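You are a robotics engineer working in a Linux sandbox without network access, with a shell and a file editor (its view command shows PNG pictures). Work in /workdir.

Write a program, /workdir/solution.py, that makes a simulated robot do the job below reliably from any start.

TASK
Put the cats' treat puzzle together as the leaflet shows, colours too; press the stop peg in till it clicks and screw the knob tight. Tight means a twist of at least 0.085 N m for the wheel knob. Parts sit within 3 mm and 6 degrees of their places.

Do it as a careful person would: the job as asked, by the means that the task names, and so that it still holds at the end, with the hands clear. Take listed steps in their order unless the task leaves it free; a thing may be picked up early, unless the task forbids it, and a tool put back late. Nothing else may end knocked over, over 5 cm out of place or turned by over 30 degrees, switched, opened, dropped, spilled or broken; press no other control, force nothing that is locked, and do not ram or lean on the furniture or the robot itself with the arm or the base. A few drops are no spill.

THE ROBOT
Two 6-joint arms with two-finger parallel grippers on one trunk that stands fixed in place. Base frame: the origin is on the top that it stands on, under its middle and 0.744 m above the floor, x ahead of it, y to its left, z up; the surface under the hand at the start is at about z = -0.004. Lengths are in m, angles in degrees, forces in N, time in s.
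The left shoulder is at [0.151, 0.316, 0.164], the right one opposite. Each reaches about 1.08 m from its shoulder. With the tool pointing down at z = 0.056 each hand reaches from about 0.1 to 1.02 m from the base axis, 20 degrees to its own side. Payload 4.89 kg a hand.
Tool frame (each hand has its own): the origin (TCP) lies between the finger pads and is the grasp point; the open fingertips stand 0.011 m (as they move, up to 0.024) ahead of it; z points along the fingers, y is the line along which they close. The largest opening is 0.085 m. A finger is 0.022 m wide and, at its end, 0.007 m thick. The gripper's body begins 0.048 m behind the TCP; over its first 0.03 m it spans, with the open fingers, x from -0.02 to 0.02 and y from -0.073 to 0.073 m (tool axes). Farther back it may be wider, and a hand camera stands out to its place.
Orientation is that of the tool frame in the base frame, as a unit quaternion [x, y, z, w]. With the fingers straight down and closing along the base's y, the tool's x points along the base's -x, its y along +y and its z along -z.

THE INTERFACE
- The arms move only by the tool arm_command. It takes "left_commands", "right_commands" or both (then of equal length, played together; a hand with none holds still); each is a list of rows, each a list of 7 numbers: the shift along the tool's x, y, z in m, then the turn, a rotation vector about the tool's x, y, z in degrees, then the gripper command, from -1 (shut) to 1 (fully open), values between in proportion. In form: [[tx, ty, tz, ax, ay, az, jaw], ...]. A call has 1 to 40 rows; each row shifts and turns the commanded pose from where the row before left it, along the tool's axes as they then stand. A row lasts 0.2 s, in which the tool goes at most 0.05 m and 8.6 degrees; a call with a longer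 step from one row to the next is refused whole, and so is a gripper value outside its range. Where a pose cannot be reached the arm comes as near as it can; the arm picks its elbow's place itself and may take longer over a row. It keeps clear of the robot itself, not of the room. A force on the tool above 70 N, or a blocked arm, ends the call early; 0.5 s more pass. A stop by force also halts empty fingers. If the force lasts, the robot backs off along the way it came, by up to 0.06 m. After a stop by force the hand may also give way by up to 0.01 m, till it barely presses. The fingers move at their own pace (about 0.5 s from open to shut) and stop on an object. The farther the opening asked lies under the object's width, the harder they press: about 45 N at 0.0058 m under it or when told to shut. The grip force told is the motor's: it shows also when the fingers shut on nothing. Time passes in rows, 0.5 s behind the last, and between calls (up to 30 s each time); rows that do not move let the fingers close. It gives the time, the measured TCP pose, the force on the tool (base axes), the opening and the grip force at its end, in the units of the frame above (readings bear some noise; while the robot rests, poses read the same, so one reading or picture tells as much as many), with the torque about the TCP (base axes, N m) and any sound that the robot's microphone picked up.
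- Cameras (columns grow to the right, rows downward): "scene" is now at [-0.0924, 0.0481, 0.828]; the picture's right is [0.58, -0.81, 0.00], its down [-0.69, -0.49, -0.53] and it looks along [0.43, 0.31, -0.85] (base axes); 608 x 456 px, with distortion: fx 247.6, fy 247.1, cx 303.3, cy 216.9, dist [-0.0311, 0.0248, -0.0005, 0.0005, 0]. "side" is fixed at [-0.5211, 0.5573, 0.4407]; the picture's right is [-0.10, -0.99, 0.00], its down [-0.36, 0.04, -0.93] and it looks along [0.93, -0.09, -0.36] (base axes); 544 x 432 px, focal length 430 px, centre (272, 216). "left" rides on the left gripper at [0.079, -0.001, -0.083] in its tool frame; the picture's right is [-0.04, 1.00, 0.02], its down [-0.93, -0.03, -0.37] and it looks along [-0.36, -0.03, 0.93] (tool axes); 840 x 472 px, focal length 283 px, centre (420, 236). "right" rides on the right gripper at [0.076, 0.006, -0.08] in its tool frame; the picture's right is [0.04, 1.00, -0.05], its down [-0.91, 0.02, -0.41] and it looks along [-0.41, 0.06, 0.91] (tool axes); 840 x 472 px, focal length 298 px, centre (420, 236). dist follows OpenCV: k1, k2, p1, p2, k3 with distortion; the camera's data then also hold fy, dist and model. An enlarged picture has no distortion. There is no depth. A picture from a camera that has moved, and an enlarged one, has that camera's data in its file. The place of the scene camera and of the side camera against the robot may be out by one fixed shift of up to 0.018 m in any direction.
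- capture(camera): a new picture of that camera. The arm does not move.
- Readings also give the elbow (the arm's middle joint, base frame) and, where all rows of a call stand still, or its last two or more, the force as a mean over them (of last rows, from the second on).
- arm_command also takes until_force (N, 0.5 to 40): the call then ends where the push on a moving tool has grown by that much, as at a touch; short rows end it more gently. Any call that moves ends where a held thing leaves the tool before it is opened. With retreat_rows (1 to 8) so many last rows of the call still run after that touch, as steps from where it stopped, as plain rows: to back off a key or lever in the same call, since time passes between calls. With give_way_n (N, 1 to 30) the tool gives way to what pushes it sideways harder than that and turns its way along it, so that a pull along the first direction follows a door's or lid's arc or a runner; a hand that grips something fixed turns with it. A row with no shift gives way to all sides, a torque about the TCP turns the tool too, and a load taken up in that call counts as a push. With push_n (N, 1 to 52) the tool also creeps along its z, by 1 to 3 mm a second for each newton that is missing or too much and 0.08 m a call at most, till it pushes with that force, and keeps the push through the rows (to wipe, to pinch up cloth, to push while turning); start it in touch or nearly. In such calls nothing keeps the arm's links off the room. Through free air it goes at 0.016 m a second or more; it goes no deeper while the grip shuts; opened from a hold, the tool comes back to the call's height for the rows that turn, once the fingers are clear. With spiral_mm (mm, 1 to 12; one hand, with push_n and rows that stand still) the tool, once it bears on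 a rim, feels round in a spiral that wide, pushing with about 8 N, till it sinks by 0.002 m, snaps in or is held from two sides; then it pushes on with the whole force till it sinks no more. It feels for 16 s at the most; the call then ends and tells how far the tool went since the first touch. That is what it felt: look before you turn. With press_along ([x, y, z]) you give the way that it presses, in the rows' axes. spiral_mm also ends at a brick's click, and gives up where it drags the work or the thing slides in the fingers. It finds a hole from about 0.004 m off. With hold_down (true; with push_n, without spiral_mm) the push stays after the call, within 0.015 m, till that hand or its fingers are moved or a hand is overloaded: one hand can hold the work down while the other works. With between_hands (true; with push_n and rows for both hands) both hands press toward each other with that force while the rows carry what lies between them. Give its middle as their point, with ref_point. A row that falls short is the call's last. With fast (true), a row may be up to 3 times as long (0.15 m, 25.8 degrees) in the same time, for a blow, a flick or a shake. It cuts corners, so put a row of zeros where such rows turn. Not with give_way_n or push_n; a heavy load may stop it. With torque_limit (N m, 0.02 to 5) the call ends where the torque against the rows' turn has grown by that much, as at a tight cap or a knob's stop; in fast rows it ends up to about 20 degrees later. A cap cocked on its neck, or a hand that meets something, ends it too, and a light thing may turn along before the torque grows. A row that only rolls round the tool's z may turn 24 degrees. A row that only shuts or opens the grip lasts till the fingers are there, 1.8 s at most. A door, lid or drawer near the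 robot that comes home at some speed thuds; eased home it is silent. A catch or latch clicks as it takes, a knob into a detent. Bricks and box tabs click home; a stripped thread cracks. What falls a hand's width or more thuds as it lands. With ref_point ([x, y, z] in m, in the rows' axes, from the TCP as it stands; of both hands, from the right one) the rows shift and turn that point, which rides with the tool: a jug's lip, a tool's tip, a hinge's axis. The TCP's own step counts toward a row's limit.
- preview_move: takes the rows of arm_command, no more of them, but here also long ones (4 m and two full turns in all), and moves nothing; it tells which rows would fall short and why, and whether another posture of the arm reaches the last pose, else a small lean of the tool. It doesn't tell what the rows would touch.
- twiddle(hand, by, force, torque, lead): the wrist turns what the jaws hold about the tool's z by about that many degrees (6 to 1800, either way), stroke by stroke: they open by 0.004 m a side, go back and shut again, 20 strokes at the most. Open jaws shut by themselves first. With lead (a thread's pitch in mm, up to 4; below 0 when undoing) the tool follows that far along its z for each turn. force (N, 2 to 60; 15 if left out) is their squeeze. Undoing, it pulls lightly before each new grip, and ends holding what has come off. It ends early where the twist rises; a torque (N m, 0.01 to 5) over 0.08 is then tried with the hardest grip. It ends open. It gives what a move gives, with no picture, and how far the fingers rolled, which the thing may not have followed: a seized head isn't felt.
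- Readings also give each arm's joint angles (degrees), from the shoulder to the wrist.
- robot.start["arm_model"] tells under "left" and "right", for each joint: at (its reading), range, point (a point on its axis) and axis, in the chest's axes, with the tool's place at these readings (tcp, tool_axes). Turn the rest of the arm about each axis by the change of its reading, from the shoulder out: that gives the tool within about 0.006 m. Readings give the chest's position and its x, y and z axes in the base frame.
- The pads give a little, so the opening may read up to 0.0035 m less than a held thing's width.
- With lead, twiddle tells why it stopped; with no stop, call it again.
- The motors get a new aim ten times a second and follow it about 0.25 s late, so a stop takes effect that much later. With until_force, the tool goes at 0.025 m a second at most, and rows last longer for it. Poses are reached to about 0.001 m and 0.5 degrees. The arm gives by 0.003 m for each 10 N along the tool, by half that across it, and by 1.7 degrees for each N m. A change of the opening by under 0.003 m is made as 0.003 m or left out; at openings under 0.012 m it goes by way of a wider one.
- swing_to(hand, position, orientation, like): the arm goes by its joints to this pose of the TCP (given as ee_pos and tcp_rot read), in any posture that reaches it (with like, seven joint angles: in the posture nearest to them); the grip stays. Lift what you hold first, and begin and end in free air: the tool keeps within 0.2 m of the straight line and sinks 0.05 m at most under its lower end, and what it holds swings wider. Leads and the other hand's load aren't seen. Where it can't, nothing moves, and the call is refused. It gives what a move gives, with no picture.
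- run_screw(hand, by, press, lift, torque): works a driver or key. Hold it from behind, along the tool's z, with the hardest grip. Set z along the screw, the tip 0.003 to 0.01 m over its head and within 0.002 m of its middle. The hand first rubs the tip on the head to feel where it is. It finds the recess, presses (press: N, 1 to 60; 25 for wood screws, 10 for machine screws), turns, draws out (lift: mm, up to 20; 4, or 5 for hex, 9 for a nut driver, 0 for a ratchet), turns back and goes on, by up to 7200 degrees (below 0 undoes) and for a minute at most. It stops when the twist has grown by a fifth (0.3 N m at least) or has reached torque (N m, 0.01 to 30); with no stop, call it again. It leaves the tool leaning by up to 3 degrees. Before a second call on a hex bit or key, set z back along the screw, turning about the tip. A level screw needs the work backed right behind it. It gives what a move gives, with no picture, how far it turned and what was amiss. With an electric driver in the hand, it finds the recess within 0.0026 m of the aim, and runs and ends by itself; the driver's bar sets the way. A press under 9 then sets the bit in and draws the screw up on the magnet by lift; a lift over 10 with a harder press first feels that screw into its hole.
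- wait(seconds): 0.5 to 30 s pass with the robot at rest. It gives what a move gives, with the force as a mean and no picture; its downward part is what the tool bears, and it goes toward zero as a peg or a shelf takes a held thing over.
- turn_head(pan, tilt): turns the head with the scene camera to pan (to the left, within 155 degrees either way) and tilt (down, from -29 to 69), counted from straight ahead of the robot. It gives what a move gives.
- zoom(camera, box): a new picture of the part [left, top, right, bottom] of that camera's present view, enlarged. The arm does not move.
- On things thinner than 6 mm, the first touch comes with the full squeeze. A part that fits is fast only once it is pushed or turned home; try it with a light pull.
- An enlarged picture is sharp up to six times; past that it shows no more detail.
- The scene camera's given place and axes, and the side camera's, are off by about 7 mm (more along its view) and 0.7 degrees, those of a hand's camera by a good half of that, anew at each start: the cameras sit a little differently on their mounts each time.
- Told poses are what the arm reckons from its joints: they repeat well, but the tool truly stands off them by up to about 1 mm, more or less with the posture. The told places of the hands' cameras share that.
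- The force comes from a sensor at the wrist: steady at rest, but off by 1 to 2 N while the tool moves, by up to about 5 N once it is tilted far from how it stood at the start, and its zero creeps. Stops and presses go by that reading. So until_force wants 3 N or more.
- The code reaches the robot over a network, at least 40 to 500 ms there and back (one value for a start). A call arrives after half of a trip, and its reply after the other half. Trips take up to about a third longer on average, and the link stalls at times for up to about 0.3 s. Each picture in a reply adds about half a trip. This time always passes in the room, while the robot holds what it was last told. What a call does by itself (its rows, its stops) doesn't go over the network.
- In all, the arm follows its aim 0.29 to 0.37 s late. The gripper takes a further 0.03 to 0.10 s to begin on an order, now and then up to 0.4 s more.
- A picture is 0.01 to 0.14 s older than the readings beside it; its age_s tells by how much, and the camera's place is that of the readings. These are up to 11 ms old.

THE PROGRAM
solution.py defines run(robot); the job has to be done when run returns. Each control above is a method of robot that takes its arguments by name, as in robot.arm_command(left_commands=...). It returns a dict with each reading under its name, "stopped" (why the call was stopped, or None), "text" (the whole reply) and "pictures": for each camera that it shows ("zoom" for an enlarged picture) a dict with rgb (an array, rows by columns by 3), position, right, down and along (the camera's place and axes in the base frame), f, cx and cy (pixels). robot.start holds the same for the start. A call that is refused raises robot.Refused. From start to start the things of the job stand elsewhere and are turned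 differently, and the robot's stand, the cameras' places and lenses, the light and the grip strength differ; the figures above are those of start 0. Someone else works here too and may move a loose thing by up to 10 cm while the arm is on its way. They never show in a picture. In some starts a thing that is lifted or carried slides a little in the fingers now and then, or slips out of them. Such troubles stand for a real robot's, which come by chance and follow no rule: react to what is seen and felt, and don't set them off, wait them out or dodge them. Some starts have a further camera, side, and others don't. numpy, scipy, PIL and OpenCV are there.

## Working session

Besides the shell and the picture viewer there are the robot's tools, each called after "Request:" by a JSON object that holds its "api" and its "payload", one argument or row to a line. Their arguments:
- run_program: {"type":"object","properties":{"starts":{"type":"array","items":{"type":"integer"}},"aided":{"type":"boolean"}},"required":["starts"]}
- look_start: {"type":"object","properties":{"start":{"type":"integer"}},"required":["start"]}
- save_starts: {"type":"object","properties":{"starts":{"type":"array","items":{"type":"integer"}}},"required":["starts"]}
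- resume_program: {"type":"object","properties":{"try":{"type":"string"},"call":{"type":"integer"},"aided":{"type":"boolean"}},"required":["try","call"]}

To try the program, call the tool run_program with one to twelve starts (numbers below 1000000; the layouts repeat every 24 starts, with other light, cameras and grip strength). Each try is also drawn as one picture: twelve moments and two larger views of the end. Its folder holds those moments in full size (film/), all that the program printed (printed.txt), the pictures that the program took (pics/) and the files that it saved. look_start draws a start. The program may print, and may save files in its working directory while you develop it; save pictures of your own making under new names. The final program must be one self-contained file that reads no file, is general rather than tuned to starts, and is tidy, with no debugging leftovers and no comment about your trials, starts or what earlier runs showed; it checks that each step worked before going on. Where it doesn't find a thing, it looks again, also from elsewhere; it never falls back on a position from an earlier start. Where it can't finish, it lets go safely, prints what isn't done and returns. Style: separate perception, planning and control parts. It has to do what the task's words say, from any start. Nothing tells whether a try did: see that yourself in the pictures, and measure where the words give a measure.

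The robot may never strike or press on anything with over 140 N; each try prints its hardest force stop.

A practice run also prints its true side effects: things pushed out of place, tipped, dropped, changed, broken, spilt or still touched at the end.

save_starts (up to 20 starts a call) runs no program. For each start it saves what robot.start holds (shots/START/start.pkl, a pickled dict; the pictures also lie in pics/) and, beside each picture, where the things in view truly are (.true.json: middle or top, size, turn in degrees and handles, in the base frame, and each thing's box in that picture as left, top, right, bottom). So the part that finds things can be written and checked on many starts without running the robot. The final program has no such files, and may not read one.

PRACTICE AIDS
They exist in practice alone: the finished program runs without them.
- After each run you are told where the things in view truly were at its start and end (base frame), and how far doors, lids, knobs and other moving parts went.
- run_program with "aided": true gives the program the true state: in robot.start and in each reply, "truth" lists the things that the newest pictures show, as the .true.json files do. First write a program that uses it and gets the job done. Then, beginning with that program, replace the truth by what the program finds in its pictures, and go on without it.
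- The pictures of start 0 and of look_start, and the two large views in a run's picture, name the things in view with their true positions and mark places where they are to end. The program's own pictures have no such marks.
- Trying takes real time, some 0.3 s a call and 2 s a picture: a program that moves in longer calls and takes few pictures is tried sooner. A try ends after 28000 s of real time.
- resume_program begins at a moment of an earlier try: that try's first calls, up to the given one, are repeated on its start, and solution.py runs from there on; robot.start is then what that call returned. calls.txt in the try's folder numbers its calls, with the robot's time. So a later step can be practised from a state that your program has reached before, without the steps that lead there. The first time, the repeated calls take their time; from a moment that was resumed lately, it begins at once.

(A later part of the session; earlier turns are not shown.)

```bash
cd /workdir && cat src/40_kin.py src/41_space.py; cat x_log.py; cat build.py ed.py lg.sh
```

```text
# ======================================================================================
# Planning: the arms and the room
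# ======================================================================================

def chain(a, b, count):
    """Evenly spaced points from a to b, for each of several postures."""
    return a[:, None] + (b - a)[:, None] * np.linspace(0, 1, count)[None, :, None]


class Kinematics:
    """Closed-form model of one arm, elbow up and wrist as it stands at the start."""

    def __init__(self, model, chest):
        points = np.array(model["point"]) + chest
        self.base = points[0]
        self.side = np.sign(model["axis"][0][2])
        self.limits = np.delete(model["range"], 2, axis=0)
        across = np.array(model["axis"][1])
        self.shoulder_offset = (points[1] - points[0]) @ across
        self.forearm_offset = (points[4] - points[0]) @ across
        self.wrist_offset = (points[5] - points[0]) @ across
        self.upper = np.linalg.norm(np.cross(points[3] - points[1], across))
        self.fore = np.linalg.norm(np.cross(points[4] - points[3], across))
        self.wrist = abs((points[6] - points[5]) @ model["axis"][5])
        self.hand = abs((np.array(model["tcp"]) + chest - points[5]) @ model["axis"][6])

    @staticmethod
    def _plane(azimuth):
        zero = np.zeros_like(azimuth)
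        return (np.stack([np.cos(azimuth), np.sin(azimuth), zero], -1),
                np.stack([-np.sin(azimuth), np.cos(azimuth), zero], -1))

    def solve(self, poses):
        """Joint angles (degrees) for each tool pose; NaN where there are none."""
        poses = np.reshape(poses, (-1, 4, 4))
        tool_x, tool_z = poses[:, :3, 0], poses[:, :3, 2]
        centre = poses[:, :3, 3] - self.hand * tool_z - self.base
        with np.errstate(invalid="ignore"):
            azimuth = np.arctan2(centre[:, 1], centre[:, 0]) - np.arcsin(
                self.wrist_offset / np.hypot(centre[:, 0], centre[:, 1]))
            out, across = self._plane(azimuth)
            link = unit(np.cross(tool_z, across))
            joint = centre - self.wrist * link
            far, high = (joint * out).sum(1), joint[:, 2]
            elbow = np.arccos((far ** 2 + high ** 2 - self.upper ** 2 - self.fore ** 2)
                              / (2 * self.upper * self.fore))
            shoulder = np.arctan2(far, high) - np.arctan2(
                self.fore * np.sin(elbow), self.upper + self.fore * np.cos(elbow))
            pitch = np.arctan2(-link[:, 2], (link * out).sum(1))
            swing = np.pi / 2 - self.side * np.arcsin((tool_z * across).sum(1))
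            roll = np.arctan2((np.cross(-link, tool_x) * tool_z).sum(1), -(link * tool_x).sum(1))
        angles = np.degrees(np.stack([self.side * azimuth, shoulder, elbow, shoulder + elbow - pitch,
                                      swing, self.side * roll], 1))
        angles[:, 0] = wrap(angles[:, 0])
        return angles

    def slack(self, angles):
        """Degrees left to the nearest joint limit or singular posture."""
        low, high = self.limits.T.copy()
        low[2], high[2], low[4], high[4] = 14.0, 160.0, 20.0, 160.0
        return np.nan_to_num(np.minimum(angles - low, high - angles).min(1), nan=-180.0)

    def skeleton(self, angles):
        """Corner points of the arm from the base to the wrist centre, and the tool poses."""
        q = np.radians(np.reshape(angles, (-1, 6))).T[:, :, None]
        out, across = self._plane(self.side * q[0, :, 0])
        base = np.broadcast_to(self.base, out.shape)
        shoulder = base + self.shoulder_offset * across
        elbow = shoulder + self.upper * (np.sin(q[1]) * out + np.cos(q[1]) * Z)
        inner = elbow + (self.forearm_offset - self.shoulder_offset) * across
        first = inner + self.fore * (np.sin(q[1] + q[2]) * out + np.cos(q[1] + q[2]) * Z)
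        second = first + (self.wrist_offset - self.forearm_offset) * across
        pitch, swing, roll = q[1] + q[2] - q[3], self.side * (np.pi / 2 - q[4]), self.side * q[5]
        link = np.cos(pitch) * out - np.sin(pitch) * Z
        centre = second + self.wrist * link
        tool_z = np.cos(swing) * np.cross(across, link) + np.sin(swing) * across
        tool_x = -np.cos(roll) * link - np.sin(roll) * np.cross(tool_z, link)
        tools = np.tile(np.eye(4), (len(out), 1, 1))
        tools[:, :3] = np.stack([tool_x, np.cross(tool_z, tool_x), tool_z, centre + self.hand * tool_z], -1)
        return (base, shoulder, elbow, inner, first, second, centre), tools


def fingertip(opening):
    """How far the fingertips stand ahead of the TCP; they swing forward as the jaws shut."""
    return np.sqrt(0.0575 ** 2 - (opening / 2 - 0.0057) ** 2) - 0.033


def hand_spheres(opening):
    """Rows of x, y, z, radius in the tool frame that cover the gripper and its camera."""
    tip, half = fingertip(opening), opening / 2
    finger = [(x, half + 0.004, tip - back, 0.0045) for x in (-0.007, 0.007) for back in (0.0045, 0.013, 0.022)]
    finger += [(0, half + 0.008, tip - 0.036, 0.013), (0, half + 0.019, tip - 0.050, 0.016),
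               (0, half / 2 + 0.033, -0.050, 0.020), (0, 0.050, -0.075, 0.022)]
    body = [(0, 0, -0.085, 0.040), (0, 0, -0.120, 0.044), (-0.052, 0, -0.110, 0.024),
            (0.060, 0, -0.112, 0.014), (0.087, 0, -0.096, 0.026)]
    return np.array(finger + [(x, -y, z, r) for x, y, z, r in finger] + body)


def box(frame, half, margin=0.0):
    """Signed distance to a box, as a function of points; likewise the three below."""
    into = inverse(frame)

    def distance(points):
        over = np.abs(apply(into, points)) - half
        return np.linalg.norm(np.maximum(over, 0), axis=-1) + np.minimum(over.max(-1), 0) - margin
    return distance


def drum(frame, radius, half_height, margin=0.0):
    into = inverse(frame)

    def distance(points):
        local = apply(into, points)
        wide, high = np.hypot(local[..., 0], local[..., 1]) - radius, np.abs(local[..., 2]) - half_height
        return np.hypot(np.maximum(wide, 0), np.maximum(high, 0)) + np.minimum(np.maximum(wide, high), 0) - margin
    return distance


def rod(a, b, radius):
    a, along = np.array(a, float), np.subtract(b, a)

    def distance(points):
        share = np.clip((points - a) @ along / (along @ along), 0, 1)
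        return np.linalg.norm(points - a - share[..., None] * along, axis=-1) - radius
    return distance


def convex(normals, points_on_faces, margin=0.0):
    normals = np.array(normals, float)
    offsets = (normals * points_on_faces).sum(1)
    return lambda points: (points @ normals.T - offsets).max(-1) - margin


MAST = [((0, 0, 0), (0, 0, 0.022), 0.056), ((-0.095, -0.012, 0.085), (0.068, -0.012, 0.085), 0.017),
        ((-0.095, 0.012, 0.085), (0.068, 0.012, 0.085), 0.017), ((0, 0, 0.09), (-0.11, 0, 0.75), 0.022)]
HEAD = ((-0.13, 0, 0.74), (-0.13, 0, 0.86), 0.10)
LINK_RADII = (0.066, 0.050, 0.064, 0.042, 0.048, 0.048)


class Body:
    """The room that one arm takes up."""

    def __init__(self, kinematics):
        self.kinematics = kinematics
        self.column = (kinematics.base * [1, 1, 0], kinematics.base, 0.074)
        self.plate = (pose(kinematics.base * [1, 1, 0]), np.array([0.095, 0.095, 0.008]))

    def rods(self, angles):
        """The links of one posture as (end, end, radius)."""
        joints, tools = self.kinematics.skeleton(angles)
        palm, left, right, camera = apply(tools[0], [(0, 0, -0.09), (0, 0.04, -0.03), (0, -0.04, -0.03),
                                                     (0.085, 0, -0.095)])
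        joints = [joint[0] for joint in joints] + [palm]
        return [self.column, *zip(joints, joints[1:], LINK_RADII + (0.044,)), (left, right, 0.055),
                (palm, camera, 0.03)]

    def spheres(self, angles, extra):
        """Centres and radii for the upper links, and the same for the wrist with the spheres of extra."""
        (base, shoulder, elbow, inner, first, second, centre), tools = self.kinematics.skeleton(angles)
        flange = tools[:, :3, 3] - 0.155 * tools[:, :3, 2]
        upper = [(chain(base, shoulder, 3)[:, 1:], 0), (chain(shoulder, elbow, 8)[:, 1:-1], 1),
                 (chain(elbow, inner, 3), 2), (chain(inner, first, 9)[:, 1:-1], 3)]
        wrist = [(chain(first, second, 4), 4), (chain(second, centre, 3)[:, 1:], 5),
                 (chain(centre, flange, 3)[:, 1:], 3)]
        carried = np.einsum("nij,mj->nmi", tools[:, :3, :3], extra[:, :3]) + tools[:, None, :3, 3]

        def gather(links):
            return (np.hstack([points for points, _ in links]),
                    np.concatenate([np.full(points.shape[1], LINK_RADII[k]) for points, k in links]))
        return gather(upper), gather(wrist), (carried, extra[:, 3])


class Space:
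    """Tells how much room one arm has at tool poses, over and above the safety margins."""

    def __init__(self, scene, body, other, other_angles=None, without=None):
        self.body, self.kinematics, self.table = body, body.kinematics, scene.table
        others = [other.column] if other_angles is None else other.rods(other_angles)
        self.tall = [rod(a, b, r + 0.012) for a, b, r in MAST + [HEAD] + others]
        self.tall += [convex([normal], [point], 0.015) for point, normal in scene.walls]
        self.low = [convex([Z], [Z * scene.table], -0.003), rod(*body.column[:2], body.column[2] + 0.012),
                    box(*body.plate, 0.002), box(*other.plate, 0.002)]
        if scene.leaflet is not None:
            self.tall.append(self._leaflet(scene))
        if scene.board is not None:
            self.low += self._board(scene)
        for part in scene.parts:
            if part is not without:
                self.low += self._part(part, scene.scale)

    @staticmethod
    def _leaflet(scene):
        face = turn(X, LEAFLET_LEAN)
        normals = np.array([face[:, 2], X, -X, Y, Z]) @ scene.leaflet[:3, :3].T
        points = np.array([0 * X, X / 2, -X / 2, Y * LEAFLET_DEPTH, face[:, 1] * LEAFLET_HEIGHT])
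        return convex(normals, apply(scene.leaflet, points * scene.leaflet_width), 0.012)

    @staticmethod
    def _board(scene):
        s = scene.scale
        rails = np.array([np.ptp(RAIL_ENDS) / 2, RAIL_OUTER, RAIL_HEIGHT])
        return [box(scene.on_board((0, 0), -BOARD_SIZE[2] / 2), BOARD_SIZE * s / 2),
                box(scene.on_board((np.mean(RAIL_ENDS), TRACK_Y)), rails * s),
                drum(scene.on_board(STUD), 5 * s, STUD_HEIGHT * s)]

    @staticmethod
    def _part(part, scale):
        pieces = []
        for solid in part.shape.solids:
            low, high = solid.min(0) * scale, solid.max(0) * scale
            frame, half = part.frame @ pose((low + high) / 2), (high - low) / 2
            margin = 0.0 if part.fitted else 0.003
            is_round = abs(half[0] - half[1]) < MM
            pieces.append(drum(frame, half[0], half[2], margin) if is_round else box(frame, half, margin))
        return pieces

    def gaps(self, poses, opening, load=None):
        """Clearance in m at each pose, from each tall thing, each low thing and the arm itself; -1 out of reach."""
        angles = self.kinematics.solve(poses)
        fine = self.kinematics.slack(angles) > 2.0
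        gaps = np.full((len(angles), len(self.tall) + len(self.low) + 1), -1.0)
        if fine.any():
            extra = hand_spheres(opening) if load is None else np.vstack([hand_spheres(opening), load])
            upper, wrist, hand = self.body.spheres(angles[fine], extra)
            outer = np.hstack([wrist[0], hand[0]]), np.r_[wrist[1] + 0.012, hand[1]]
            whole = np.hstack([upper[0], outer[0]]), np.r_[upper[1] + 0.012, outer[1]]
            own = np.linalg.norm(outer[0][:, :, None] - upper[0][:, None, :7], axis=-1)
            gaps[fine] = np.stack([(distance(whole[0]) - whole[1]).min(1) for distance in self.tall]
                                  + [(distance(outer[0]) - outer[1]).min(1) for distance in self.low]
                                  + [(own - outer[1][:, None] - upper[1][:7]).min((1, 2)) - 0.008], 1)
        return gaps

    def room(self, poses, opening):
        return self.gaps(poses, opening).min(1)

    def swing(self, a, b):
        """Poses along the way that turns each joint evenly from pose a to pose b."""
        start, end = self.kinematics.solve([a, b])
        if np.isnan(start + end).any():
            return [b]
        dense = self.kinematics.skeleton(np.linspace(start, end, 400))[1]
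        steps = np.maximum(np.linalg.norm(np.diff(dense[:, :3, 3], axis=0), axis=1) / 0.020,
                           np.degrees(np.linalg.norm(np.diff(dense[:, :3, :3], axis=0), axis=(1, 2))) / 5.0)
        covered = np.cumsum(steps)
        marks = np.linspace(0, covered[-1], int(covered[-1]) + 2)[1:-1]
        return list(dense[np.searchsorted(covered, marks) + 1]) + [b]

    def tucked(self, azimuth, height, reach=0.36, roll=0.0):
        """Pose with the hand pointing down, drawn in near the arm's base."""
        kin = self.kinematics
        position = kin.base * [1, 1, 0] + turn(Z, azimuth) @ [reach, kin.wrist_offset, height]
        return pose(position, downward(azimuth - kin.side * roll))

    def _stops_near(self, end):
        """Poses by which the hand may leave or come to an end of its way."""
        angles = self.kinematics.solve(end)[0]
        back = unit(end[:3, 2] * [-1, -1, 0]) if end[2, 2] > -0.99 else end[:3, 0]
        exits = [end, shifted(end, back * 0.07), shifted(end, back * 0.14), end @ pose(-0.1 * Z)]
        levels = self.table + np.array([0.08, 0.12, 0.17, 0.25, 0.34, 0.44])
        raised = [shifted(p, Z * (level - p[2, 3])) for p in exits[:3] for level in levels if level > p[2, 3] + 0.01]
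        drawn_in = [self.tucked(self.kinematics.side * angles[0], level, reach, angles[5])
                    for level in levels[1:] for reach in (0.22, 0.3, 0.4, 0.55)]
        return exits[1:] + raised + drawn_in

    def routes(self, start, goal, opening, load=None):
        """Yields free ways from start to goal, the shortest first."""
        ends = self.gaps([start, goal], opening, load)
        if ends[1, 0] < -0.5:
            return
        ends[ends < -0.5] = 0.0

        def free(poses):
            away = np.linalg.norm(np.array(poses)[:, None, :3, 3] - [start[:3, 3], goal[:3, 3]], axis=-1)
            needed = np.minimum(0.016, (ends - 0.002 + 0.04 * away[..., None]).min(1))
            needed = np.minimum(needed, 0.003 + 0.15 * away.min(1, keepdims=True))
            return (self.gaps(poses, opening, load) >= needed).all(1)
        stops = np.array(self._stops_near(start) + self._stops_near(goal))
        stops = np.array([start, goal, *stops[free(stops)]])
        angles = self.kinematics.solve(stops)
        length = (np.linalg.norm(stops[:, None, :3, 3] - stops[:, :3, 3], axis=-1) + 0.02
                  + np.linalg.norm(angles[:, None] - angles, axis=-1) * 0.001)
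        legs = {}
        for _ in range(1500):
            cost, after = dijkstra(length, indices=1, return_predecessors=True)
            if np.isinf(cost[0]):
                return
            order = [0]
            while order[-1] != 1:
                order.append(after[order[-1]])
            pairs = list(zip(order, order[1:]))
            for a, b in pairs:
                if (a, b) not in legs:
                    legs[a, b] = self.swing(stops[a], stops[b])
                    if not free(legs[a, b]).all():
                        break
            else:
                yield [p for pair in pairs for p in legs[pair][1::2] + legs[pair][-1:] * 2]
                a, b = max(pairs, key=lambda pair: length[pair])
            length[a, b] = length[b, a] = 0


def downward(yaw, tilt=0.0):
    """Tool axes with the fingers down; a positive tilt lifts the camera's side."""
    return turn(Z, yaw) @ np.diag([-1.0, 1.0, -1.0]) @ turn(Y, tilt)


# ---- dev logging
import pickle as _pk, time as _time, traceback as _tb
np.set_printoptions(precision=2, suppress=True, linewidth=200)
_LOG = open('log.txt', 'w'); _S = {'n': 0, 'pic': 0, 'job': None, 'looks': [], 'truth': None, 'tr': []}
def _log(*a):
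    j = _S['job']
    print('[%d|%.0fs|cpu%.0f]' % (_S['n'], j.rig.link.readings['time_s'] if j else 0, _time.process_time()), *a, file=_LOG, flush=True)
def _tru(p, T=None):
    sc = _S['job'].scene; T = T or _S['truth']
    if not T: return 'sc %.2f' % p.score
    c = [t for t in T if t['name'].endswith(p.shape.name.split()[-1]) and (p.colour in t['name'] or p.shape not in (SLIDER, DOME))]
    if not c: return 'not in truth sc %.2f' % p.score
    t = min(c, key=lambda t: np.linalg.norm(t['centre'] - p.middle(sc.scale)))
    return 'err %s yaw %.1f tilt %s/%.1f sc %.2f' % ((p.middle(sc.scale) - t['centre']) / MM, wrap(yaw_of(p.frame) - t['yaw'], p.shape.period) if p.shape.period else 0, t.get('tilt'), lean_of(p.frame), p.score)
_call = Link.call
def _c(self, name, **kw):
    _S['n'] += 1
    r = _call(self, name, **kw)
    if r.get('truth') is not None and name in ('capture', 'zoom'):
        _S['truth'] = r['truth']
    extra = [l[:150] for l in r['text'].split('\n') if l.startswith(('heard', 'stopped', 'fingers'))]
    if name == 'preview_move' and 'fall short' in r['text']: extra = [r['text'][:200].replace('\n', ' ')]
    if extra or 'push_n' in kw:
        h = 'right' if 'right_commands' in kw or kw.get('hand') == 'right' else 'left'
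        _log('     ', name, {k: v for k, v in kw.items() if 'comm' not in k and k != 'press_along'}, r.get(h + '_ee_pos'), 'F', r.get(h + '_force'), 'open', r.get(h + '_opening'), [e.replace('the force on the tool changed by as much as was asked', 'FORCE')[:110].split('; the comm')[0] for e in extra])
    return r
Link.call = _c
def _snap():
    j = _S['job']
    if not j: return None
    sc = j.scene
    return dict(table=sc.table, scale=sc.scale, board=sc.board, leaflet=sc.leaflet, leaflet_width=sc.leaflet_width, edges=sc.edges,
                parts=[(p.shape.name, p.colour, p.frame.copy(), p.score, p.fitted, p.sunk) for p in sc.parts])
_look = HandCamera.look
def _l(self, at=None):
    v = _look(self, at)
    rd = self.arm.link.readings
    _S['looks'].append(dict(n=_S['n'], by=[f.name for f in _tb.extract_stack()[-7:-1] if not f.name.startswith('_')], told=v.told, mount=self.mount.copy(), focal=v.focal, centre=v.centre, size=v.size,
        clear=np.packbits(v.clear), scene=_snap(), tool=self.arm.tool, opening=self.arm.opening, truth=rd.get('truth'), arm=self.arm.name))
    return v
HandCamera.look = _l
def _wrap(cls, name, after=None):
    f = getattr(cls, name)
    def _g(self, *a, **k):
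        d = ' '.join(x.name for x in a if isinstance(x, (Part, Step, Arm)))
        if after is None: _log('>', name, d)
        r = f(self, *a, **k)
        if after: _log('  ', name, d, after(self, r, *a))
        return r
    setattr(cls, name, _g)
for _n in 'take insert set_aside slide_home press_home screw_tight touch_top'.split(): _wrap(Fitter, _n)
for _n in 'get_bearings search'.split(): _wrap(Observer, _n)
_wrap(Job, 'complete')
_wrap(Job, 'disturbed', lambda s, r: [x.name for x in r])
def _bt(self):
    b = [t for t in _S['truth'] or [] if t['name'] == 'puzzle board']
    return 'err %s %.1f' % ((self.scene.board[:2, 3] - b[0]['centre'][:2]) / MM, wrap(yaw_of(self.scene.board) - b[0]['yaw'])) + ' z %.1f' % ((self.scene.table - b[0]['foot_top_z'][0]) / MM) if b else ''
_wrap(Observer, 'calibrate', lambda s, r, *a: '%s scale %.4f %s' % (r, s.scene.scale / MM, _bt(s)))
_wrap(Observer, 'read_leaflet', lambda s, r: r)
_wrap(Observer, 'track_board', lambda s, r, *a: 'moved %.1f %s' % (r / MM, _bt(s)))
_wrap(Observer, 'inspect', lambda s, r, arm, p, *a: '%s %s' % (r, _tru(identify.last)))
_wrap(Observer, 'scan', lambda s, r, arm, *a: '%s missing %s' % (arm.tool[:3, 3], [c + ' ' + k.name for k, c in s.missing()]))
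_wrap(Fitter, 'check_hold', lambda s, r: '%s grip %s %s open %.1f' % (r, s.arm._reading('grip_force'), _tru(s.hold.part), (s.arm.opening - s.hold.grip.width) / MM))
_wrap(Fitter, 'lower', lambda s, r, *a: 'short %.1f' % (r / MM))
_wrap(Fitter, 'approach', lambda s, r, *a: 'None' if r is None else '%s tilt %.0f' % (s.arm.name, 180 - lean_of(s.arm.tool)))
_wrap(Job, 'check_seat', lambda s, r, st: 'off %s %.1f' % ((inverse(st.seat(s.scene)) @ st.part.frame)[:3, 3] / MM, yaw_of(inverse(st.seat(s.scene)) @ st.part.frame)))
_idf = identify
def identify(view, guesses, scale, radius):
    r = _idf(view, guesses, scale, radius)
    if _tb.extract_stack()[-2].name != 'inspect' and (not r or r.score < 0.8 or r.toppled): _log('      identify', bool(r), identify.last.name, identify.last.position, _tru(identify.last))
    return r
_fih = fit_in_hand
def fit_in_hand(view, part, scale, tool):
    r = _fih(view, part, scale, tool); _log('      in hand: expected', _tru(part), '| fit', _tru(r[0]), r[1]); return r
_cal = calibrate
def calibrate(*a, **k):
    r = _cal(*a, **k); _log('      agreement', np.array(r[2])); return r
_si = Setback.__init__
def _sb(self, *a): _si(self, *a); _log('!! SETBACK', *a)
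Setback.__init__ = _sb
_ji = Job.__init__
def _j(self, robot): _ji(self, robot); _S['job'] = self
Job.__init__ = _j
_run = run
def run(robot):
    try: _run(robot)
    except Exception: _log(_tb.format_exc()); print(_tb.format_exc()[-600:])
    _pk.dump(_S['looks'], open('looks.pkl', 'wb')); _log('end'); _LOG.close()
import glob,sys
txt=''.join(open(f).read() for f in sorted(glob.glob('src/*.py')))
for f in sys.argv[1:]: txt+='\n\n'+open(f).read()
open('solution.py','w').write(txt.rstrip()+'\n')
compile(txt,'solution.py','exec')
def sub(f,a,b,n=1):
    import glob
    f=f if '.' in f else glob.glob(f'src/{f}*')[0]
    t=open(f).read(); assert t.count(a)>=1,(f,a); open(f,'w').write(t.replace(a,b,n))

def between(f,a,b,new):
    import glob
    f=glob.glob(f'src/{f}*')[0];t=open(f).read();i=t.index(a);j=t.index(b,i) if b else len(t)
    open(f,'w').write(t[:i]+new+t[j:])
cut -c1-230 | sed 's/stopped in row/row/; s/ (left hand)//; s/|cpu[0-9]*//; s/arm_command//; s/until_force/uf/; s/ left / /; s/  */ /g' | grep -v -e '> search' -e 'check_hold  *True' -e preview_move
```

```bash
cd /workdir && cat src/24_parts.py; cat src/22_board.py
```

```text
# ======================================================================================
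# Perception: the loose parts
# ======================================================================================

ON_A_FLAT = np.array([5, 5, 0.3, 0.05, 0.05, 8])
TOPPLED = np.array([5, 5, 0.5, 2, 2, 8])
IN_A_FIRM_GRIP = np.array([0.5, 0.4, 0.5, 0.3, 0.5, 1])
IN_A_LOOSE_GRIP = np.array([3, 0.5, 3, 0.5, 6, 3])


def likeness(colour, top_only=False):
    """A measure that is higher on a part of this colour, or on its lit top, than on what lies round it."""
    if colour == "black":
        return darkness
    if colour == "steel":
        return whiteness
    return lambda rgb: chroma(rgb) @ np.float32(HUES[colour]) + (0.7 * brightness(rgb) if top_only else 0)


def outline(view, part, scale):
    """The edges along which a part stands out against what is behind it, hidden ones included."""
    hulls = []
    for solid in part.pieces(coloured=True):
        pixels = view.project(apply(part.frame, solid * scale))
        order = cv2.convexHull(np.float32(pixels), returnPoints=False)[:, 0]
        order = np.r_[order, order[0]]
        hulls.append((solid[order], pixels[order], unit(np.diff(pixels[order], axis=0))[:, ::-1] * [1, -1]))
    spacing = part.shape.radius * scale / view.pixel_size(part.position) / 14
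    rows = []
    for points, pixels, normals in hulls:
        along = np.r_[0, np.cumsum(np.linalg.norm(np.diff(pixels, axis=0), axis=1))]
        marks = np.arange(spacing / 2, along[-1], spacing)
        row = np.c_[np.stack([np.interp(marks, along, column) for column in np.c_[points, pixels].T], 1),
                    normals[np.searchsorted(along, marks) - 1]]
        for _, corners, outward in hulls:
            row = row[(row[:, 3:5] @ outward.T - (corners[1:] * outward).sum(1)).max(1) > -0.02 * spacing]
        rows.append(np.delete(row, [3, 4], axis=1))
    if part.shape.hole:
        rows.append(hole_outline(view, part, scale))
    rows = np.vstack(rows)
    return Edges(view, rows[:, :3], view.project(apply(part.frame, rows[:, :3] * scale)), rows[:, 3:])


def hole_outline(view, part, scale):
    """Rows of point and normal along the opening that a view has through a part's hole."""
    centre, radius, low, high = part.shape.hole
    eye = apply(inverse(part.frame), view.position) / scale
    rows = []
    for near, far in ((high, low), (low, high)):
        edge = round_edge(centre, radius, near, 32)
        through = eye + (edge[:, :3] - eye) * (far - eye[2]) / (near - eye[2])
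        edges = projected(view, part.frame, scale, edge[np.linalg.norm(through[:, :2] - centre, axis=1) < radius])
        rows.append(np.c_[edges.points, -edges.normals])
    return np.vstack(rows)


def match_outline(view, guesses, scale, radius):
    """Of several guesses at one part, each shifted by up to radius, the one that fits the picture best."""
    centre = guesses[0].middle(scale)
    step = max(0.0008, radius / 16, view.pixel_size(centre) * 0.7)
    sigma = max(0.8, 0.8 * step / view.pixel_size(centre))
    looks = guesses[0].colour, guesses[0].in_track
    slopes = view.slopes(looks, likeness(*looks), sigma)
    ticks = np.arange(-int(radius / step), int(radius / step) + 1) * step
    shifts = np.array([(x, y, 0) for x in ticks for y in ticks if np.hypot(x, y) <= radius])
    offsets = view.project(centre + shifts) - view.project(centre)
    sums, counts = [], []
    for guess in guesses:
        edges = outline(view, guess, scale)
        met = sample(slopes, edges.pixels + offsets[:, None])
        sums.append(-(met * edges.normals).sum((1, 2)))
        counts.append(np.maximum(met.any(-1).sum(1), 0.6 * len(edges)))
    scores = sums / np.max(counts, axis=0)
    best, shift = np.unravel_index(scores.argmax(), scores.shape)
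    return replace(guesses[best], frame=shifted(guesses[best].frame, shifts[shift]), score=scores.max())


def fit_part(view, part, scale, spread, pivot=None, reaches=(0.002, 0.001, 0.0007)):
    """The part moved onto its edges in a view, scored by the share of them that is there.

    spread tells by how many mm and degrees it may be off along and about the axes of pivot.
    """
    pivot = pose(part.middle(scale)) if pivot is None else pivot
    rest, change = inverse(pivot) @ part.frame, np.zeros(6)
    pixel = view.pixel_size(part.middle(scale))
    for reach in reaches:
        edges = outline(view, part, scale)
        shown = edges.only(view.shows(edges.pixels))
        found = shown.snapped(likeness(part.colour, part.in_track), max(1.5, reach / pixel))

        def errors(change, found=found, width=max(0.4, reach / pixel / 5)):
            misses = found.misfit(pivot @ small_pose(change * spread) @ rest, scale)
            return np.r_[0.5 * softened(misses, width), change]
        change = least_squares(errors, change, max_nfev=20).x
        part = replace(part, frame=pivot @ small_pose(change * spread) @ rest)
    agreeing = np.abs(found.misfit(part.frame, scale)) < max(0.7, 0.0005 / pixel)
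    return replace(part, score=agreeing.sum() / max(len(shown), 0.4 * len(edges)))


def fit_in_hand(view, part, scale, tool):
    """A held part as a view shows it, and whether it still sits about as it was thought to in the fingers."""
    pivot = tool @ pose(Z * 0.018)
    firm = fit_part(view, part, scale, IN_A_FIRM_GRIP, pivot)
    loose = fit_part(view, part, scale, IN_A_LOOSE_GRIP, pivot, (0.006, 0.004, 0.002, 0.001, 0.0007))
    if firm.score > max(0.55, loose.score - 0.15):
        return firm, True
    return loose, loose.score > 0.75 and np.less(gap(loose.frame, part.frame), (0.005, 4)).all()


def turned(part, scale, yaw):
    """The part, turned about the vertical through its middle."""
    middle = part.middle(scale)
    return replace(part, frame=upright(middle, yaw) @ shifted(part.frame, -middle))


def turned_guesses(part, scale, step):
    return [turned(part, scale, yaw) for yaw in np.arange(0, max(part.period, step), step)]


def bare_pixels(view, part, scale):
    """Mask of what a view shows of the pieces of a part that do not have its colour."""
    coloured = part.solids(scale, coloured=True)
    bare = view.cover(part.solids(scale)[:-len(coloured)]) & view.clear
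    return bare if (view.position - part.position) @ part.frame[:3, 2] < 0 else bare & ~view.cover(coloured, 1)


def plausibility(view, part, scale):
    """A part's score, raised if it is upright, and if bare wood shows where it should."""
    wood = view.image[bare_pixels(view, part, scale)] if part.shape.bare else []
    evidence = np.clip(np.median(warmth(wood)) - 0.25, -0.15, 0.15) if len(wood) > 12 else 0.0
    return part.score + (2 * evidence if part.toppled else evidence + 0.08)


def has_its_colour(view, part, scale):
    solids = part.solids(scale, coloured=True)
    margin = max(1, int(0.0015 / view.pixel_size(part.position)))
    inside = view.image[view.cover(solids) & view.clear & ~bare_pixels(view, part, scale)]
    around = view.image[view.cover(solids, 3 * margin) & view.clear & ~view.cover(solids, margin)]
    if min(len(inside), len(around)) < 12:
        return False
    measure = likeness(part.colour)
    contrast = np.percentile(measure(inside), 90 if part.colour == "steel" else 75) - np.median(measure(around))
    if part.colour in HUES:
        return hue_of(inside) == part.colour and contrast > 0.2
    return hue_of(inside) is None and contrast > 0.1


def unobstructed(view, part, scene):
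    """The view with all that stands between the camera and a part counted as unseen."""
    scale, middle = scene.scale, part.middle(scene.scale)
    solids = placed_solids([BOARD_SLAB] + BOARD_FITTINGS[:2], scene.board, scale) + [leaflet_solid(scene)]
    for other in scene.parts:
        if 0.008 < np.linalg.norm(other.middle(scale) - middle) < 0.13:
            solids += placed_solids(other.shape.solids, other.frame, scale)
    points = np.vstack(part.solids(scale))[::5] + Z * MM
    rays = points + unit(view.position - points) * np.arange(0.002, 0.1, 0.003)[:, None, None]

    def blocks(solid):
        inside = rays[((rays > solid.min(0)) & (rays < solid.max(0))).all(-1)]
        faces = ConvexHull(solid).equations
        return (inside @ faces[:, :3].T + faces[:, 3] < 0).all(1).any()
    return view.hiding([solid for solid in solids if blocks(solid)])


def landmarks(view, scene):
    """The edges that a view shows of the parts on the board, in the board's frame, each with its measure."""
    scale, marks = scene.scale, []
    for part in scene.parts:
        if part.fitted and view.shows(view.project(part.middle(scale))):
            edges = outline(unobstructed(view, part, scene), part, scale)
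            edges = edges.only(np.flatnonzero(edges.view.shows(edges.pixels))[::3])
            edges.points = apply(inverse(scene.board) @ part.frame, edges.points * scale) / scale
            marks.append((edges, likeness(part.colour, part.in_track)))
    return marks


def follow_board(view, scene):
    """The board's pose in a new view, be it where it was, a little off or elsewhere; None if it is not seen."""
    scale, marks = scene.scale, landmarks(view, scene)
    bare = view.hiding([solid for part in scene.parts for solid in part.solids(scale)], 3)
    near = fit_board(bare, scene.board, scale, (0.002, 0.001, 0.001), (0.7, 0.7, 0.01, 0.5), marks)
    off = fit_board(bare, scene.board, scale, (0.006, 0.003, 0.001), (10, 10, 0.01, 10), marks)
    agreements = [board_agreement(bare, frame, scale, marks) for frame in (near, off)]
    if max(agreements) > 0.55:
        return off if agreements[1] > agreements[0] + 0.05 else near
    found = find_board([view], scene.table, [scale])
    if not found:
        return None
    return fit_board(view, shifted(found[0], Z * (scene.board - found[0])[2, 3]), scale, spread=(10, 10, 0.01, 10))


def identify(view, guesses, scale, radius):
    """Of several guesses at a part, the one that an enlarged view shows within radius of its place; or None.

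    A part that is known to within a few mm is not taken to have turned.
    """
    step = 120 / guesses[0].shape.radius if radius > 0.005 else 360.0
    matches = [match_outline(view, turned_guesses(guess, scale, step), scale, radius) for guess in guesses]
    found = [fit_part(view, part, scale, TOPPLED if part.toppled else ON_A_FLAT) for part in guesses[:1] + matches]
    odds = [plausibility(view, part, scale) for part in found]
    best = found[np.argmax(odds)]
    identify.last = best  # DEV
    return best if min(best.score, max(odds)) > 0.6 and has_its_colour(view, best, scale) else None


def is_bare(view, place):
    """Whether a view shows nothing but the table's top about a place."""
    pixels = view.project(place + np.vstack([ring(radius, 0) for radius in np.arange(0.004, 0.05, 0.004)]))
    colours = sample(blur(view.image, 1.5), pixels)[view.shows(pixels)]
    return (len(colours) > 0.5 * len(pixels) and np.percentile(np.abs(chroma(colours)), 99) < 0.3
            and np.ptp(np.percentile(brightness(colours), (2, 98))) < 0.8)


def blobs(view, scene, colour, on_board):
    """Yields the pixel, and the level of the flat under it, of each patch that stands out in a colour."""
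    scale, level = scene.scale, scene.table + 0.012
    plan = view.as_plan(pose([*view.position[:2], level]), min(0.7, 1.6 * (view.position[2] - level)), 0.003)
    places = plan.on_level(np.dstack(np.indices(plan.size)[::-1]), level)
    pixels = view.project(places)
    beside = sample(np.float32(view.cover([apply(scene.board, BOARD_SLAB * scale)], 2)), pixels) == 0
    on_top = sample(np.float32(view.cover([apply(scene.board, BOARD_SLAB * [1, 1, 0] * scale)])), pixels) == 1
    for ground, height in ((plan.clear & beside & (scene.from_edge(places) > 0.01), scene.table),
                           (plan.clear & on_top & on_board, scene.board[2, 3])):
        values = likeness(colour)(plan.image)
        if colour == "steel":
            values = cv2.morphologyEx(np.where(ground, values, values.min()), cv2.MORPH_CLOSE, disc(8))
        size = 2.0 if colour == "black" else 5.0
        response = (blur_within(values, ground, size) - blur_within(values, ground, 3 * size)) * ground
        yield from ((pixels[row, column], height) for row, column in peaks_of(response, 13, 8, 0.06))


def guesses_at(view, scale, pixel, level, shape, colour):
    """Yields a part in each way in which it can rest on a level, placed so that it is seen at a pixel."""
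    for axis, angle in ((Z, 0), *shape.falls):
        part = Part(shape, colour, resting(shape, scale, 0 * Z, turn(axis, angle)))
        place = view.on_level(pixel, level + 0.85 * part.middle(scale)[2])
        yield replace(part, frame=shifted(part.frame, [*place[:2], level]))


def spot_parts(view, scene, colour, shapes, astray=False, expected=()):
    """For each spot in a wide view that may show a part of these shapes, the best guesses; the likeliest first.

    Parts stand upright on the table unless they have gone astray.
    """
    scale, spots = scene.scale, []
    view = view.hiding([leaflet_solid(scene)])
    free = view.hiding([solid for part in scene.parts for solid in part.solids(scale)])
    groups = [(free, [guess for shape in shapes for guess in guesses_at(view, scale, pixel, level, shape, colour)
                      if astray or not guess.toppled])
              for pixel, level in blobs(free, scene, colour, astray)] + [(view, [part]) for part in expected]
    for seen, guesses in groups:
        found = [match_outline(seen, turned_guesses(guess, scale, 20), scale, 0.016) for guess in guesses]
        found = [replace(part, score=plausibility(seen, part, scale)) for part in found
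                 if part.score > 0.36 and has_its_colour(seen, part, scale)]
        if found and max(part.score for part in found) > 0.46:
            spots.append(sorted(found, key=lambda part: -part.score))
    return sorted(spots, key=lambda guesses: -guesses[0].score)


# ======================================================================================
# Perception: the board
# ======================================================================================

def line_edge(a, b, z, spacing=4.0):
    """Rows of point and tangent along an edge that has its inside to the left."""
    a, b = np.array([*a, z], float), np.array([*b, z], float)
    points = np.linspace(a, b, int(np.linalg.norm(b - a) / spacing) + 2)[1:-1]
    return np.c_[points, np.tile(unit(b - a), (len(points), 1))]


def round_edge(centre, radii, z=0.0, count=24):
    circle, stretch = ring(1.0, 0.0, count=count), np.r_[np.broadcast_to(radii, 2), 1]
    return np.c_[circle * stretch + [*centre, z], unit(np.cross(Z, circle) * stretch)]


def box_edge(xs, ys, z):
    corners = [(xs[0], ys[0]), (xs[1], ys[0]), (xs[1], ys[1]), (xs[0], ys[1])]
    return np.vstack([line_edge(corners[k - 1], corners[k], z) for k in range(4)])


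def projected(view, frame, scale, edge):
    """The part of a model's edge that a view shows."""
    pixels = view.project(apply(frame, edge[:, :3] * scale))
    along = unit(view.project(apply(frame, (edge[:, :3] + 0.1 * edge[:, 3:]) * scale)) - pixels)
    return Edges(view, edge[:, :3], pixels, along[:, ::-1] * [-1, 1]).only(view.shows(pixels))


RAIL_SPANS = [(TRACK_Y - RAIL_OUTER, TRACK_Y - RAIL_INNER), (TRACK_Y + RAIL_INNER, TRACK_Y + RAIL_OUTER)]
BOARD_SPANS = np.outer(BOARD_SIZE[:2], [-0.5, 0.5])
BOARD_TOP, BOARD_FOOT = box_edge(*BOARD_SPANS, 0.0), box_edge(*BOARD_SPANS, -BOARD_SIZE[2])
RAIL_TOPS = np.vstack([box_edge(RAIL_ENDS, span, RAIL_HEIGHT) for span in RAIL_SPANS])
RAIL_TOPS = RAIL_TOPS[(RAIL_TOPS[:, 0] > -135) & ((RAIL_TOPS[:, 0] < 40) | (abs(RAIL_TOPS[:, 1] - TRACK_Y) > 20))]
SMALL_HOLES = ([(stop, 10.0) for stop in SLIDER_STOPS] + [(PEG_HOLE, PEG_HOLE_RADIUS)]
               + [((STUD[0], STUD[1] + side * TREAT_HOLE_OFFSET), TREAT_HOLE_RADIUS) for side in (-1, 1)])
PAW = ((118.0, -57.0), (8.0, 6.5))
BOARD_MARKS = np.vstack([round_edge(well, WELL_RADIUS, count=48) for well in WELLS]
                        + [round_edge(*mark) for mark in SMALL_HOLES + [PAW]])
BOARD_SLAB = np.array(list(itertools.product(*BOARD_SPANS, (0, -BOARD_SIZE[2]))))
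BOARD_FITTINGS = ([np.array(list(itertools.product(RAIL_ENDS, span, (0, RAIL_HEIGHT)))) for span in RAIL_SPANS]
                  + [lathe((5, 0), (5, STUD_HEIGHT)) + [*STUD, 0]])


def board_edges(view, frame, scale, reach, marks=()):
    """The board's edges as found within reach (m) of where frame puts them, and how many were sought."""
    eye = apply(inverse(frame), view.position) / scale

    def facing(edge):
        return (unit(eye - edge[:, :3]) * np.cross(edge[:, 3:], Z)).sum(1)

    past_rails = view.hiding(placed_solids(BOARD_FITTINGS, frame, scale))
    outline = np.vstack([BOARD_TOP[facing(BOARD_TOP) < 0], BOARD_FOOT[facing(BOARD_FOOT) > 0.15][::3]])
    sought = [(projected(past_rails, frame, scale, outline), warmth),
              (projected(past_rails, frame, scale, BOARD_MARKS), darkness),
              (projected(view, frame, scale, RAIL_TOPS[facing(RAIL_TOPS) < 0]), darkness)]
    sought += [(replace(edges, pixels=view.project(apply(frame, edges.points * scale))), inside)
               for edges, inside in marks]
    pixels = max(2.0, reach / view.pixel_size(frame[:3, 3]))
    return [edges.snapped(inside, pixels) for edges, inside in sought], sum(len(edges) for edges, _ in sought)


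def board_agreement(view, frame, scale, marks=()):
    """The share of the board's edges in a view that lie where frame puts them."""
    found, sought = board_edges(view, frame, scale, 0.001, marks)
    close = max(1.0, 0.0004 / view.pixel_size(frame[:3, 3]))
    return sum((np.abs(edges.misfit(frame, scale)) < close).sum() for edges in found) / max(sought, 120)


def fit_board(view, frame, scale, reaches=(0.004, 0.002, 0.001), spread=(10, 10, 10, 10), marks=()):
    """The board's pose in one view, from a guess that may be off by spread in x, y, z (mm) and yaw."""
    for reach in reaches:
        found, _ = board_edges(view, frame, scale, reach, marks)
        width = max(0.5, reach / view.pixel_size(frame[:3, 3]) / 6)

        def errors(change, frame=frame, found=found, width=width):
            moved = frame @ upright(change[:3] * MM, change[3])
            return np.concatenate([softened(edges.misfit(moved, scale), width) for edges in found]
                                  + [change / spread])
        change = least_squares(errors, np.zeros(4), max_nfev=30).x
        frame = frame @ upright(change[:3] * MM, change[3])
    return frame


def find_board(views, table, scales):
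    """The board's pose and scale from views of the table, which lies at about the given level; or None."""
    level = pose([*views[0].position[:2], table + BOARD_SIZE[2] * np.mean(scales)])
    plans = [view.as_plan(level, 0.6, 0.005) for view in views]
    seen = np.maximum(sum(plan.clear for plan in plans), 1).astype(np.float32)[..., None]
    layers = [(edge, sum(plan.slopes(inside.__name__, inside, 1.0) for plan in plans) / seen)
              for edge, inside in ((BOARD_TOP, warmth), (np.vstack([BOARD_MARKS[::2], RAIL_TOPS[::2]]), darkness))]
    guesses = []
    for scale, yaw in itertools.product(scales, range(0, 360, 4)):
        scores = 0
        for edge, slopes in layers:
            edges = projected(replace(plans[0], clear=seen[..., 0]), level @ upright(0 * Z, yaw), scale, edge)
            columns, rows = np.round(edges.pixels - plans[0].centre + 42).astype(int).T
            stencil = np.zeros((85, 85, 2), np.float32)
            np.add.at(stencil, (rows, columns), -edges.normals)
            scores += sum(cv2.filter2D(slopes[..., k], -1, stencil[..., k], borderType=0) for k in (0, 1))
        place = plans[0].on_level(cv2.minMaxLoc(scores)[3], level[2, 3])
        guesses.append((scores.max(), upright(place, yaw), scale))
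    found = []
    for _, frame, scale in sorted(guesses, key=lambda guess: -guess[0])[:6]:
        view = max(views, key=lambda view: len(projected(view, frame, scale, BOARD_TOP)))
        frame = fit_board(view, frame, scale, (0.010, 0.005, 0.002))
        stretch = (view.position[2] - level[2, 3]) / (view.position[2] - frame[2, 3])
        found.append((board_agreement(view, frame, scale),
                      shifted(frame, (frame[:3, 3] - view.position) * (stretch - 1)), scale * stretch))
    agreement, frame, scale = max(found, key=lambda result: result[0])
    return (frame, scale) if agreement > 0.4 else None


def calibrate(groups, frame, scale, keep_scale=False):
    """Finds how a hand camera sits, together with the board's pose and scale, from views of the board.

    The views of one group differ only by a roll of the wrist, so they share the arm's own small error.
    The camera's mount, which all these views share, is corrected in place.
    """
    mount = groups[0][0].mount
    spread = np.r_[[50] * 4, 1e-3 if keep_scale else 10, [3] * 3, [0.4] * 3,
                   ([0.4] * 3 + [0.04] * 3) * len(groups)]

    def unpack(values):
        mount[:] = small_pose(values[5:11])
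        board = frame @ upright(values[:3] * MM, values[3])
        return board, scale * (1 + values[4] / 100), [board @ small_pose(own) for own in values[11:].reshape(-1, 6)]

    seen_at = [[fit_board(view, frame, scale, (0.014, 0.008, 0.004, 0.002)) for view in group] for group in groups]
    values, size = np.zeros(len(spread)), scale
    for width in (3.0, 0.8, 0.5):
        found = [[edges for view, at in zip(group, places) for edges in board_edges(view, at, size, 0.001)[0]]
                 for group, places in zip(groups, seen_at)]

        def errors(values, found=found, width=width):
            _, size, boards = unpack(values)
            return np.concatenate([0.5 * softened(edges.misfit(board, size), width)
                                   for board, group in zip(boards, found) for edges in group] + [values / spread])
        values = least_squares(errors, values, x_scale="jac", max_nfev=25).x
        board, size, boards = unpack(values)
        seen_at = [[at] * len(group) for at, group in zip(boards, groups)]
    agreement = [board_agreement(view, at, size) for at, group in zip(boards, groups) for view in group]
    return board, size, agreement
```

```bash
cd /workdir && cat x_test.py; ls; ls -t tries 2>/dev/null | head -12
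```

```text
def run(robot):
    robot.start.setdefault('arm_model',ARM)
    link=Link(robot);arm=Arm(link,'left');arm.asked_opening=arm.opening
    def st(tag,r):
        T=robot.capture(camera='left')['truth']
        print(tag,r.get('fingers rolled'),(r['stopped'] or '')[:50],'tq',r['left_ft_torque'][2],'F',r['left_force'],'grip',r['left_grip_force'],'yaw %.1f'%yaw_of(arm.tool),[t['yaw'] for t in T if t['name'] in('puzzle board','wheel knob')],re.findall('heard.*',r['text']))
    for k in range(3):
        r=link.call('twiddle',hand='left',by=900,torque=0.03,lead=1.0,force=4);st('tw',r)
        if r['fingers rolled']>500: break
    arm.set_jaws(0.017);st('shut',link.readings)
    for k in range(12):
        r=arm.command([arm.tool@upright(0*Z,1.0*(i+1)) for i in range(3)]);st('turn',r)
        if r['left_ft_torque'][2]>0.2: break
a.txt
aid.py
an_probe.py
b.txt
base.py
build.py
cmp.py
dev.py
ed.py
ev.py
lay.py
lg.sh
lint.py
mont.py
pics
runs
rv.py
shots
solution.py
src
start0
t_black.py
t_cal.py
t_coarse.py
t_dims.py
t_fit.py
t_insp.py
t_plan.py
t_prev.py
t_scan.py
t_spot.py
t_track.py
tr.py
ut.py
x_arm.py
x_data.py
x_fine.py
x_log.py
x_mech.py
x_prev.py
x_probe.py
x_side.py
x_test.py
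```

```bash
cd /workdir && cat src/20_view.py; cat rv.py
```

```text
# ======================================================================================
# Perception: pictures and edges
# ======================================================================================

BALL = unit(np.array([p for p in itertools.product((-1, 0, 1), repeat=3) if any(p)], float)) * 1.08
HUES = {"red": (0.98, -0.2), "yellow": (0.2, -0.98), "blue": (-0.7, 0.7), "green": (-0.87, -0.5)}


@dataclass(eq=False)
class View:
    """A pinhole picture. The camera's frame has x to the right, y down and z along the view."""
    told: np.ndarray                 # where the robot says the camera was
    mount: np.ndarray                # how the camera truly sits against that; shared by a camera's views
    focal: float
    centre: np.ndarray
    size: tuple
    image: np.ndarray = None         # RGB, from 0 to 1
    clear: np.ndarray = None         # 0 where the robot itself is in the picture
    memory: dict = field(default_factory=dict, init=False)

    @property
    def frame(self):
        return self.told @ self.mount

    @property
    def position(self):
        return self.frame[:3, 3]

    def project(self, points):
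        local = apply(inverse(self.frame), points)
        return self.centre + self.focal * local[..., :2] / np.maximum(local[..., 2:], 0.004)

    def on_level(self, pixels, z):
        """Where the rays through pixels meet the level z."""
        flat = (np.asarray(pixels, float) - self.centre) / self.focal
        rays = np.concatenate([flat, np.ones_like(flat[..., :1])], -1) @ self.frame[:3, :3].T
        return self.position + rays * (z - self.position[2]) / np.minimum(rays[..., 2:], -1e-3)

    def pixel_size(self, points):
        return np.maximum((points - self.position) @ self.frame[:3, 2], 0.004) / self.focal

    def cover(self, solids, grow=0):
        """Mask of the pixels that convex solids cover."""
        mask = np.zeros(self.size[::-1], np.uint8)
        for solid in solids:
            if ((solid - self.position) @ self.frame[:3, 2]).max() > 0.02:
                outline = cv2.convexHull(np.clip(self.project(solid) * 8, -1e5, 1e5).astype(np.int32))
                cv2.fillConvexPoly(mask, outline, 1, shift=3)
        return cv2.dilate(mask, disc(grow)) > 0

    def hiding(self, solids, grow=2):
        """The same view, with what lies behind the solids counted as unseen."""
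        clear = ~self.cover(solids, grow)
        return replace(self, clear=clear if self.clear is None else self.clear & clear)

    def shows(self, pixels):
        return sample(self.clear.astype(np.float32), pixels) > 0.99

    def as_plan(self, plane, half, pace):
        """The picture redrawn as a plan of a plane, to half (m) from its origin, at pace (m) a pixel."""
        count = int(half / pace)
        ticks = np.arange(-count, count + 1) * pace
        pixels = self.project(apply(plane, ticks[None, :, None] * X - ticks[:, None, None] * Y))
        from_afar = plane @ pose(Z * 1000, np.diag([1, -1, -1]))
        return View(from_afar, np.eye(4), 1000 / pace, np.array([count, count]), (len(ticks),) * 2,
                    sample(blur(self.image, 0.6), np.clip(pixels, 0, np.subtract(self.size, 1))), self.shows(pixels))

    def slopes(self, name, measure, sigma):
        """Which way a measure of colour rises at each pixel; nearly unit vectors at clear edges."""
        sigma = 1.3 ** round(np.log(sigma) / np.log(1.3))
        if (name, sigma) not in self.memory:
            rise = np.dstack(np.gradient(measure(blur(self.image, sigma)))[::-1]) * np.float32(2.5 * sigma)
            rise /= np.linalg.norm(rise, axis=-1, keepdims=True) + 0.12
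            self.memory[name, sigma] = rise * self.clear[..., None]
        return self.memory[name, sigma]


def disc(radius):
    return cv2.getStructuringElement(cv2.MORPH_ELLIPSE, (2 * int(radius) + 1,) * 2)


def blur(image, sigma):
    return cv2.GaussianBlur(np.float32(image), (0, 0), sigma)


def blur_within(image, mask, sigma):
    return blur(image * mask, sigma) / np.maximum(blur(mask, sigma), 1e-3)


def peaks_of(scores, spacing, count, least=0.0):
    """Indices of the highest local maxima of an array."""
    places = np.argwhere((scores == ndimage.maximum_filter(scores, spacing)) & (scores > least))
    return places[np.argsort(-scores[tuple(places.T)])[:count]]


def sample(image, pixels):
    """Values of an image at an array of pixel places; 0 outside of it."""
    flat = np.clip(np.reshape(pixels, (-1, 2)), -9, 9999).astype(np.float32)
    padded = np.vstack([flat, np.zeros((1024 - len(flat) % 1024, 2), np.float32)]).reshape(-1, 1024, 2)
    values = cv2.remap(image, padded, None, cv2.INTER_LINEAR).reshape(-1, *image.shape[2:])
    return values[:len(flat)].reshape(np.shape(pixels)[:-1] + image.shape[2:])


def brightness(rgb):
    return np.log(rgb.mean(-1) + 0.03)


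def darkness(rgb):
    return -brightness(rgb)


def whiteness(rgb):
    return np.log(rgb.min(-1) + 0.03)


def chroma(rgb):
    """Colour without brightness: how much redder, and how much bluer, than green."""
    return np.log((rgb[..., ::2] + 0.03) / (rgb[..., 1:2] + 0.03))


def warmth(rgb):
    return np.log((rgb[..., 0] + 0.03) / (rgb[..., 2] + 0.03))


def hue_of(colours):
    """The name of the hue that most of some colours have, or None if they are grey."""
    tint = np.median(chroma(colours), axis=0)
    return max(HUES, key=lambda name: tint @ HUES[name]) if np.linalg.norm(tint) > 0.3 else None


@dataclass
class Edges:
    """Points on a model's edges (in mm) with where, and facing which way, a view shows them."""
    view: View
    points: np.ndarray
    pixels: np.ndarray
    normals: np.ndarray

    def __len__(self):
        return len(self.points)

    def only(self, keep):
        return Edges(self.view, self.points[keep], self.pixels[keep], self.normals[keep])

    def snapped(self, inside, reach):
        """The edges, each moved by up to reach pixels to the step at which inside(colour) falls off."""
        if not len(self):
            return self
        pace = max(0.5, reach / 14)
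        span = int(np.ceil(reach / pace))
        steps = np.arange(-span - 5, span + 6) * pace
        sideways = self.normals[:, None, None, ::-1] * [1, -1] * (np.arange(-2, 3) * pace * 1.5)[:, None]
        places = self.pixels[:, None, None] + self.normals[:, None, None] * steps[:, None, None] + sideways
        colours = ndimage.gaussian_filter1d(sample(self.view.image, places).mean(2), 1.0, axis=1)
        level = inside(colours)
        fall = level[:, :-8] - level[:, 8:]
        change = np.linalg.norm(colours[:, 5:-3] - colours[:, 3:-5], axis=-1)
        strength = np.sqrt(change) * np.clip(fall, 0, 0.4) * np.exp(-0.5 * (steps[4:-4] / reach) ** 2)
        peaks = (change[:, 1:-1] >= change[:, :-2]) & (change[:, 1:-1] > change[:, 2:])
        rows, best = np.arange(len(self)), (strength[:, 1:-1] * peaks).argmax(1) + 1
        before, at, after = change[rows, best - 1], change[rows, best], change[rows, best + 1]
        offset = steps[best + 4] + pace * np.clip((after - before) / (2 * (2 * at - before - after) + 1e-9), -1, 1)
        moved = Edges(self.view, self.points, self.pixels + self.normals * offset[:, None], self.normals)
        return moved.only(peaks[rows, best - 1] & (fall[rows, best] > 0.07) & self.view.shows(moved.pixels))

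    def misfit(self, frame, scale):
        """By how many pixels the model, put at frame, misses each edge."""
        return ((self.view.project(apply(frame, self.points * scale)) - self.pixels) * self.normals).sum(-1)


def softened(errors, width):
    """Errors in units of width, with large ones shrunk so that they do not sway a fit."""
    return np.sign(errors) * np.sqrt(np.log1p((errors / width) ** 2))


from dev import *
_SH={s.name:s for s in (SLIDER,CUP,DOME,PEG,WHEEL,KNOB)}
_cache={}
def looks(d):
    d=d if d.startswith('runs') else 'runs/'+d
    if d not in _cache:
        L=pickle.load(open(d+'/looks.pkl','rb'))
        files=sorted([f for f in glob.glob(d+'/pics/*.png') if not os.path.basename(f).startswith('000_')],key=lambda f:int(os.path.basename(f).split('_')[0]))[2:]
        for l,f in zip(L,files): l['file']=f
        if len(L)!=len(files): print('mismatch',len(L),len(files))
        _cache[d]=L
    return _cache[d]
def load(l):
    im=np.float32(cv2.imread(l['file'])[:,:,::-1])/255
    v=View(l['told'],l['mount'],l['focal'],l['centre'],l['size'],im,np.unpackbits(l['clear'])[:l['size'][0]*l['size'][1]].reshape(l['size'][::-1])>0)
    s=dict(l['scene']);s['parts']=[Part(_SH[p[0]],*p[1:]) for p in s['parts']]
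    return v,Scene(**s)
def look(d,n):
    l=[l for l in looks(d) if l['n']==n][0]
    return (*load(l),l)
def show(ims,cols=2,scale=1):
    if os.path.exists('pics/m.png'): os.remove('pics/m.png')
    mont(ims,cols,scale=scale)
```

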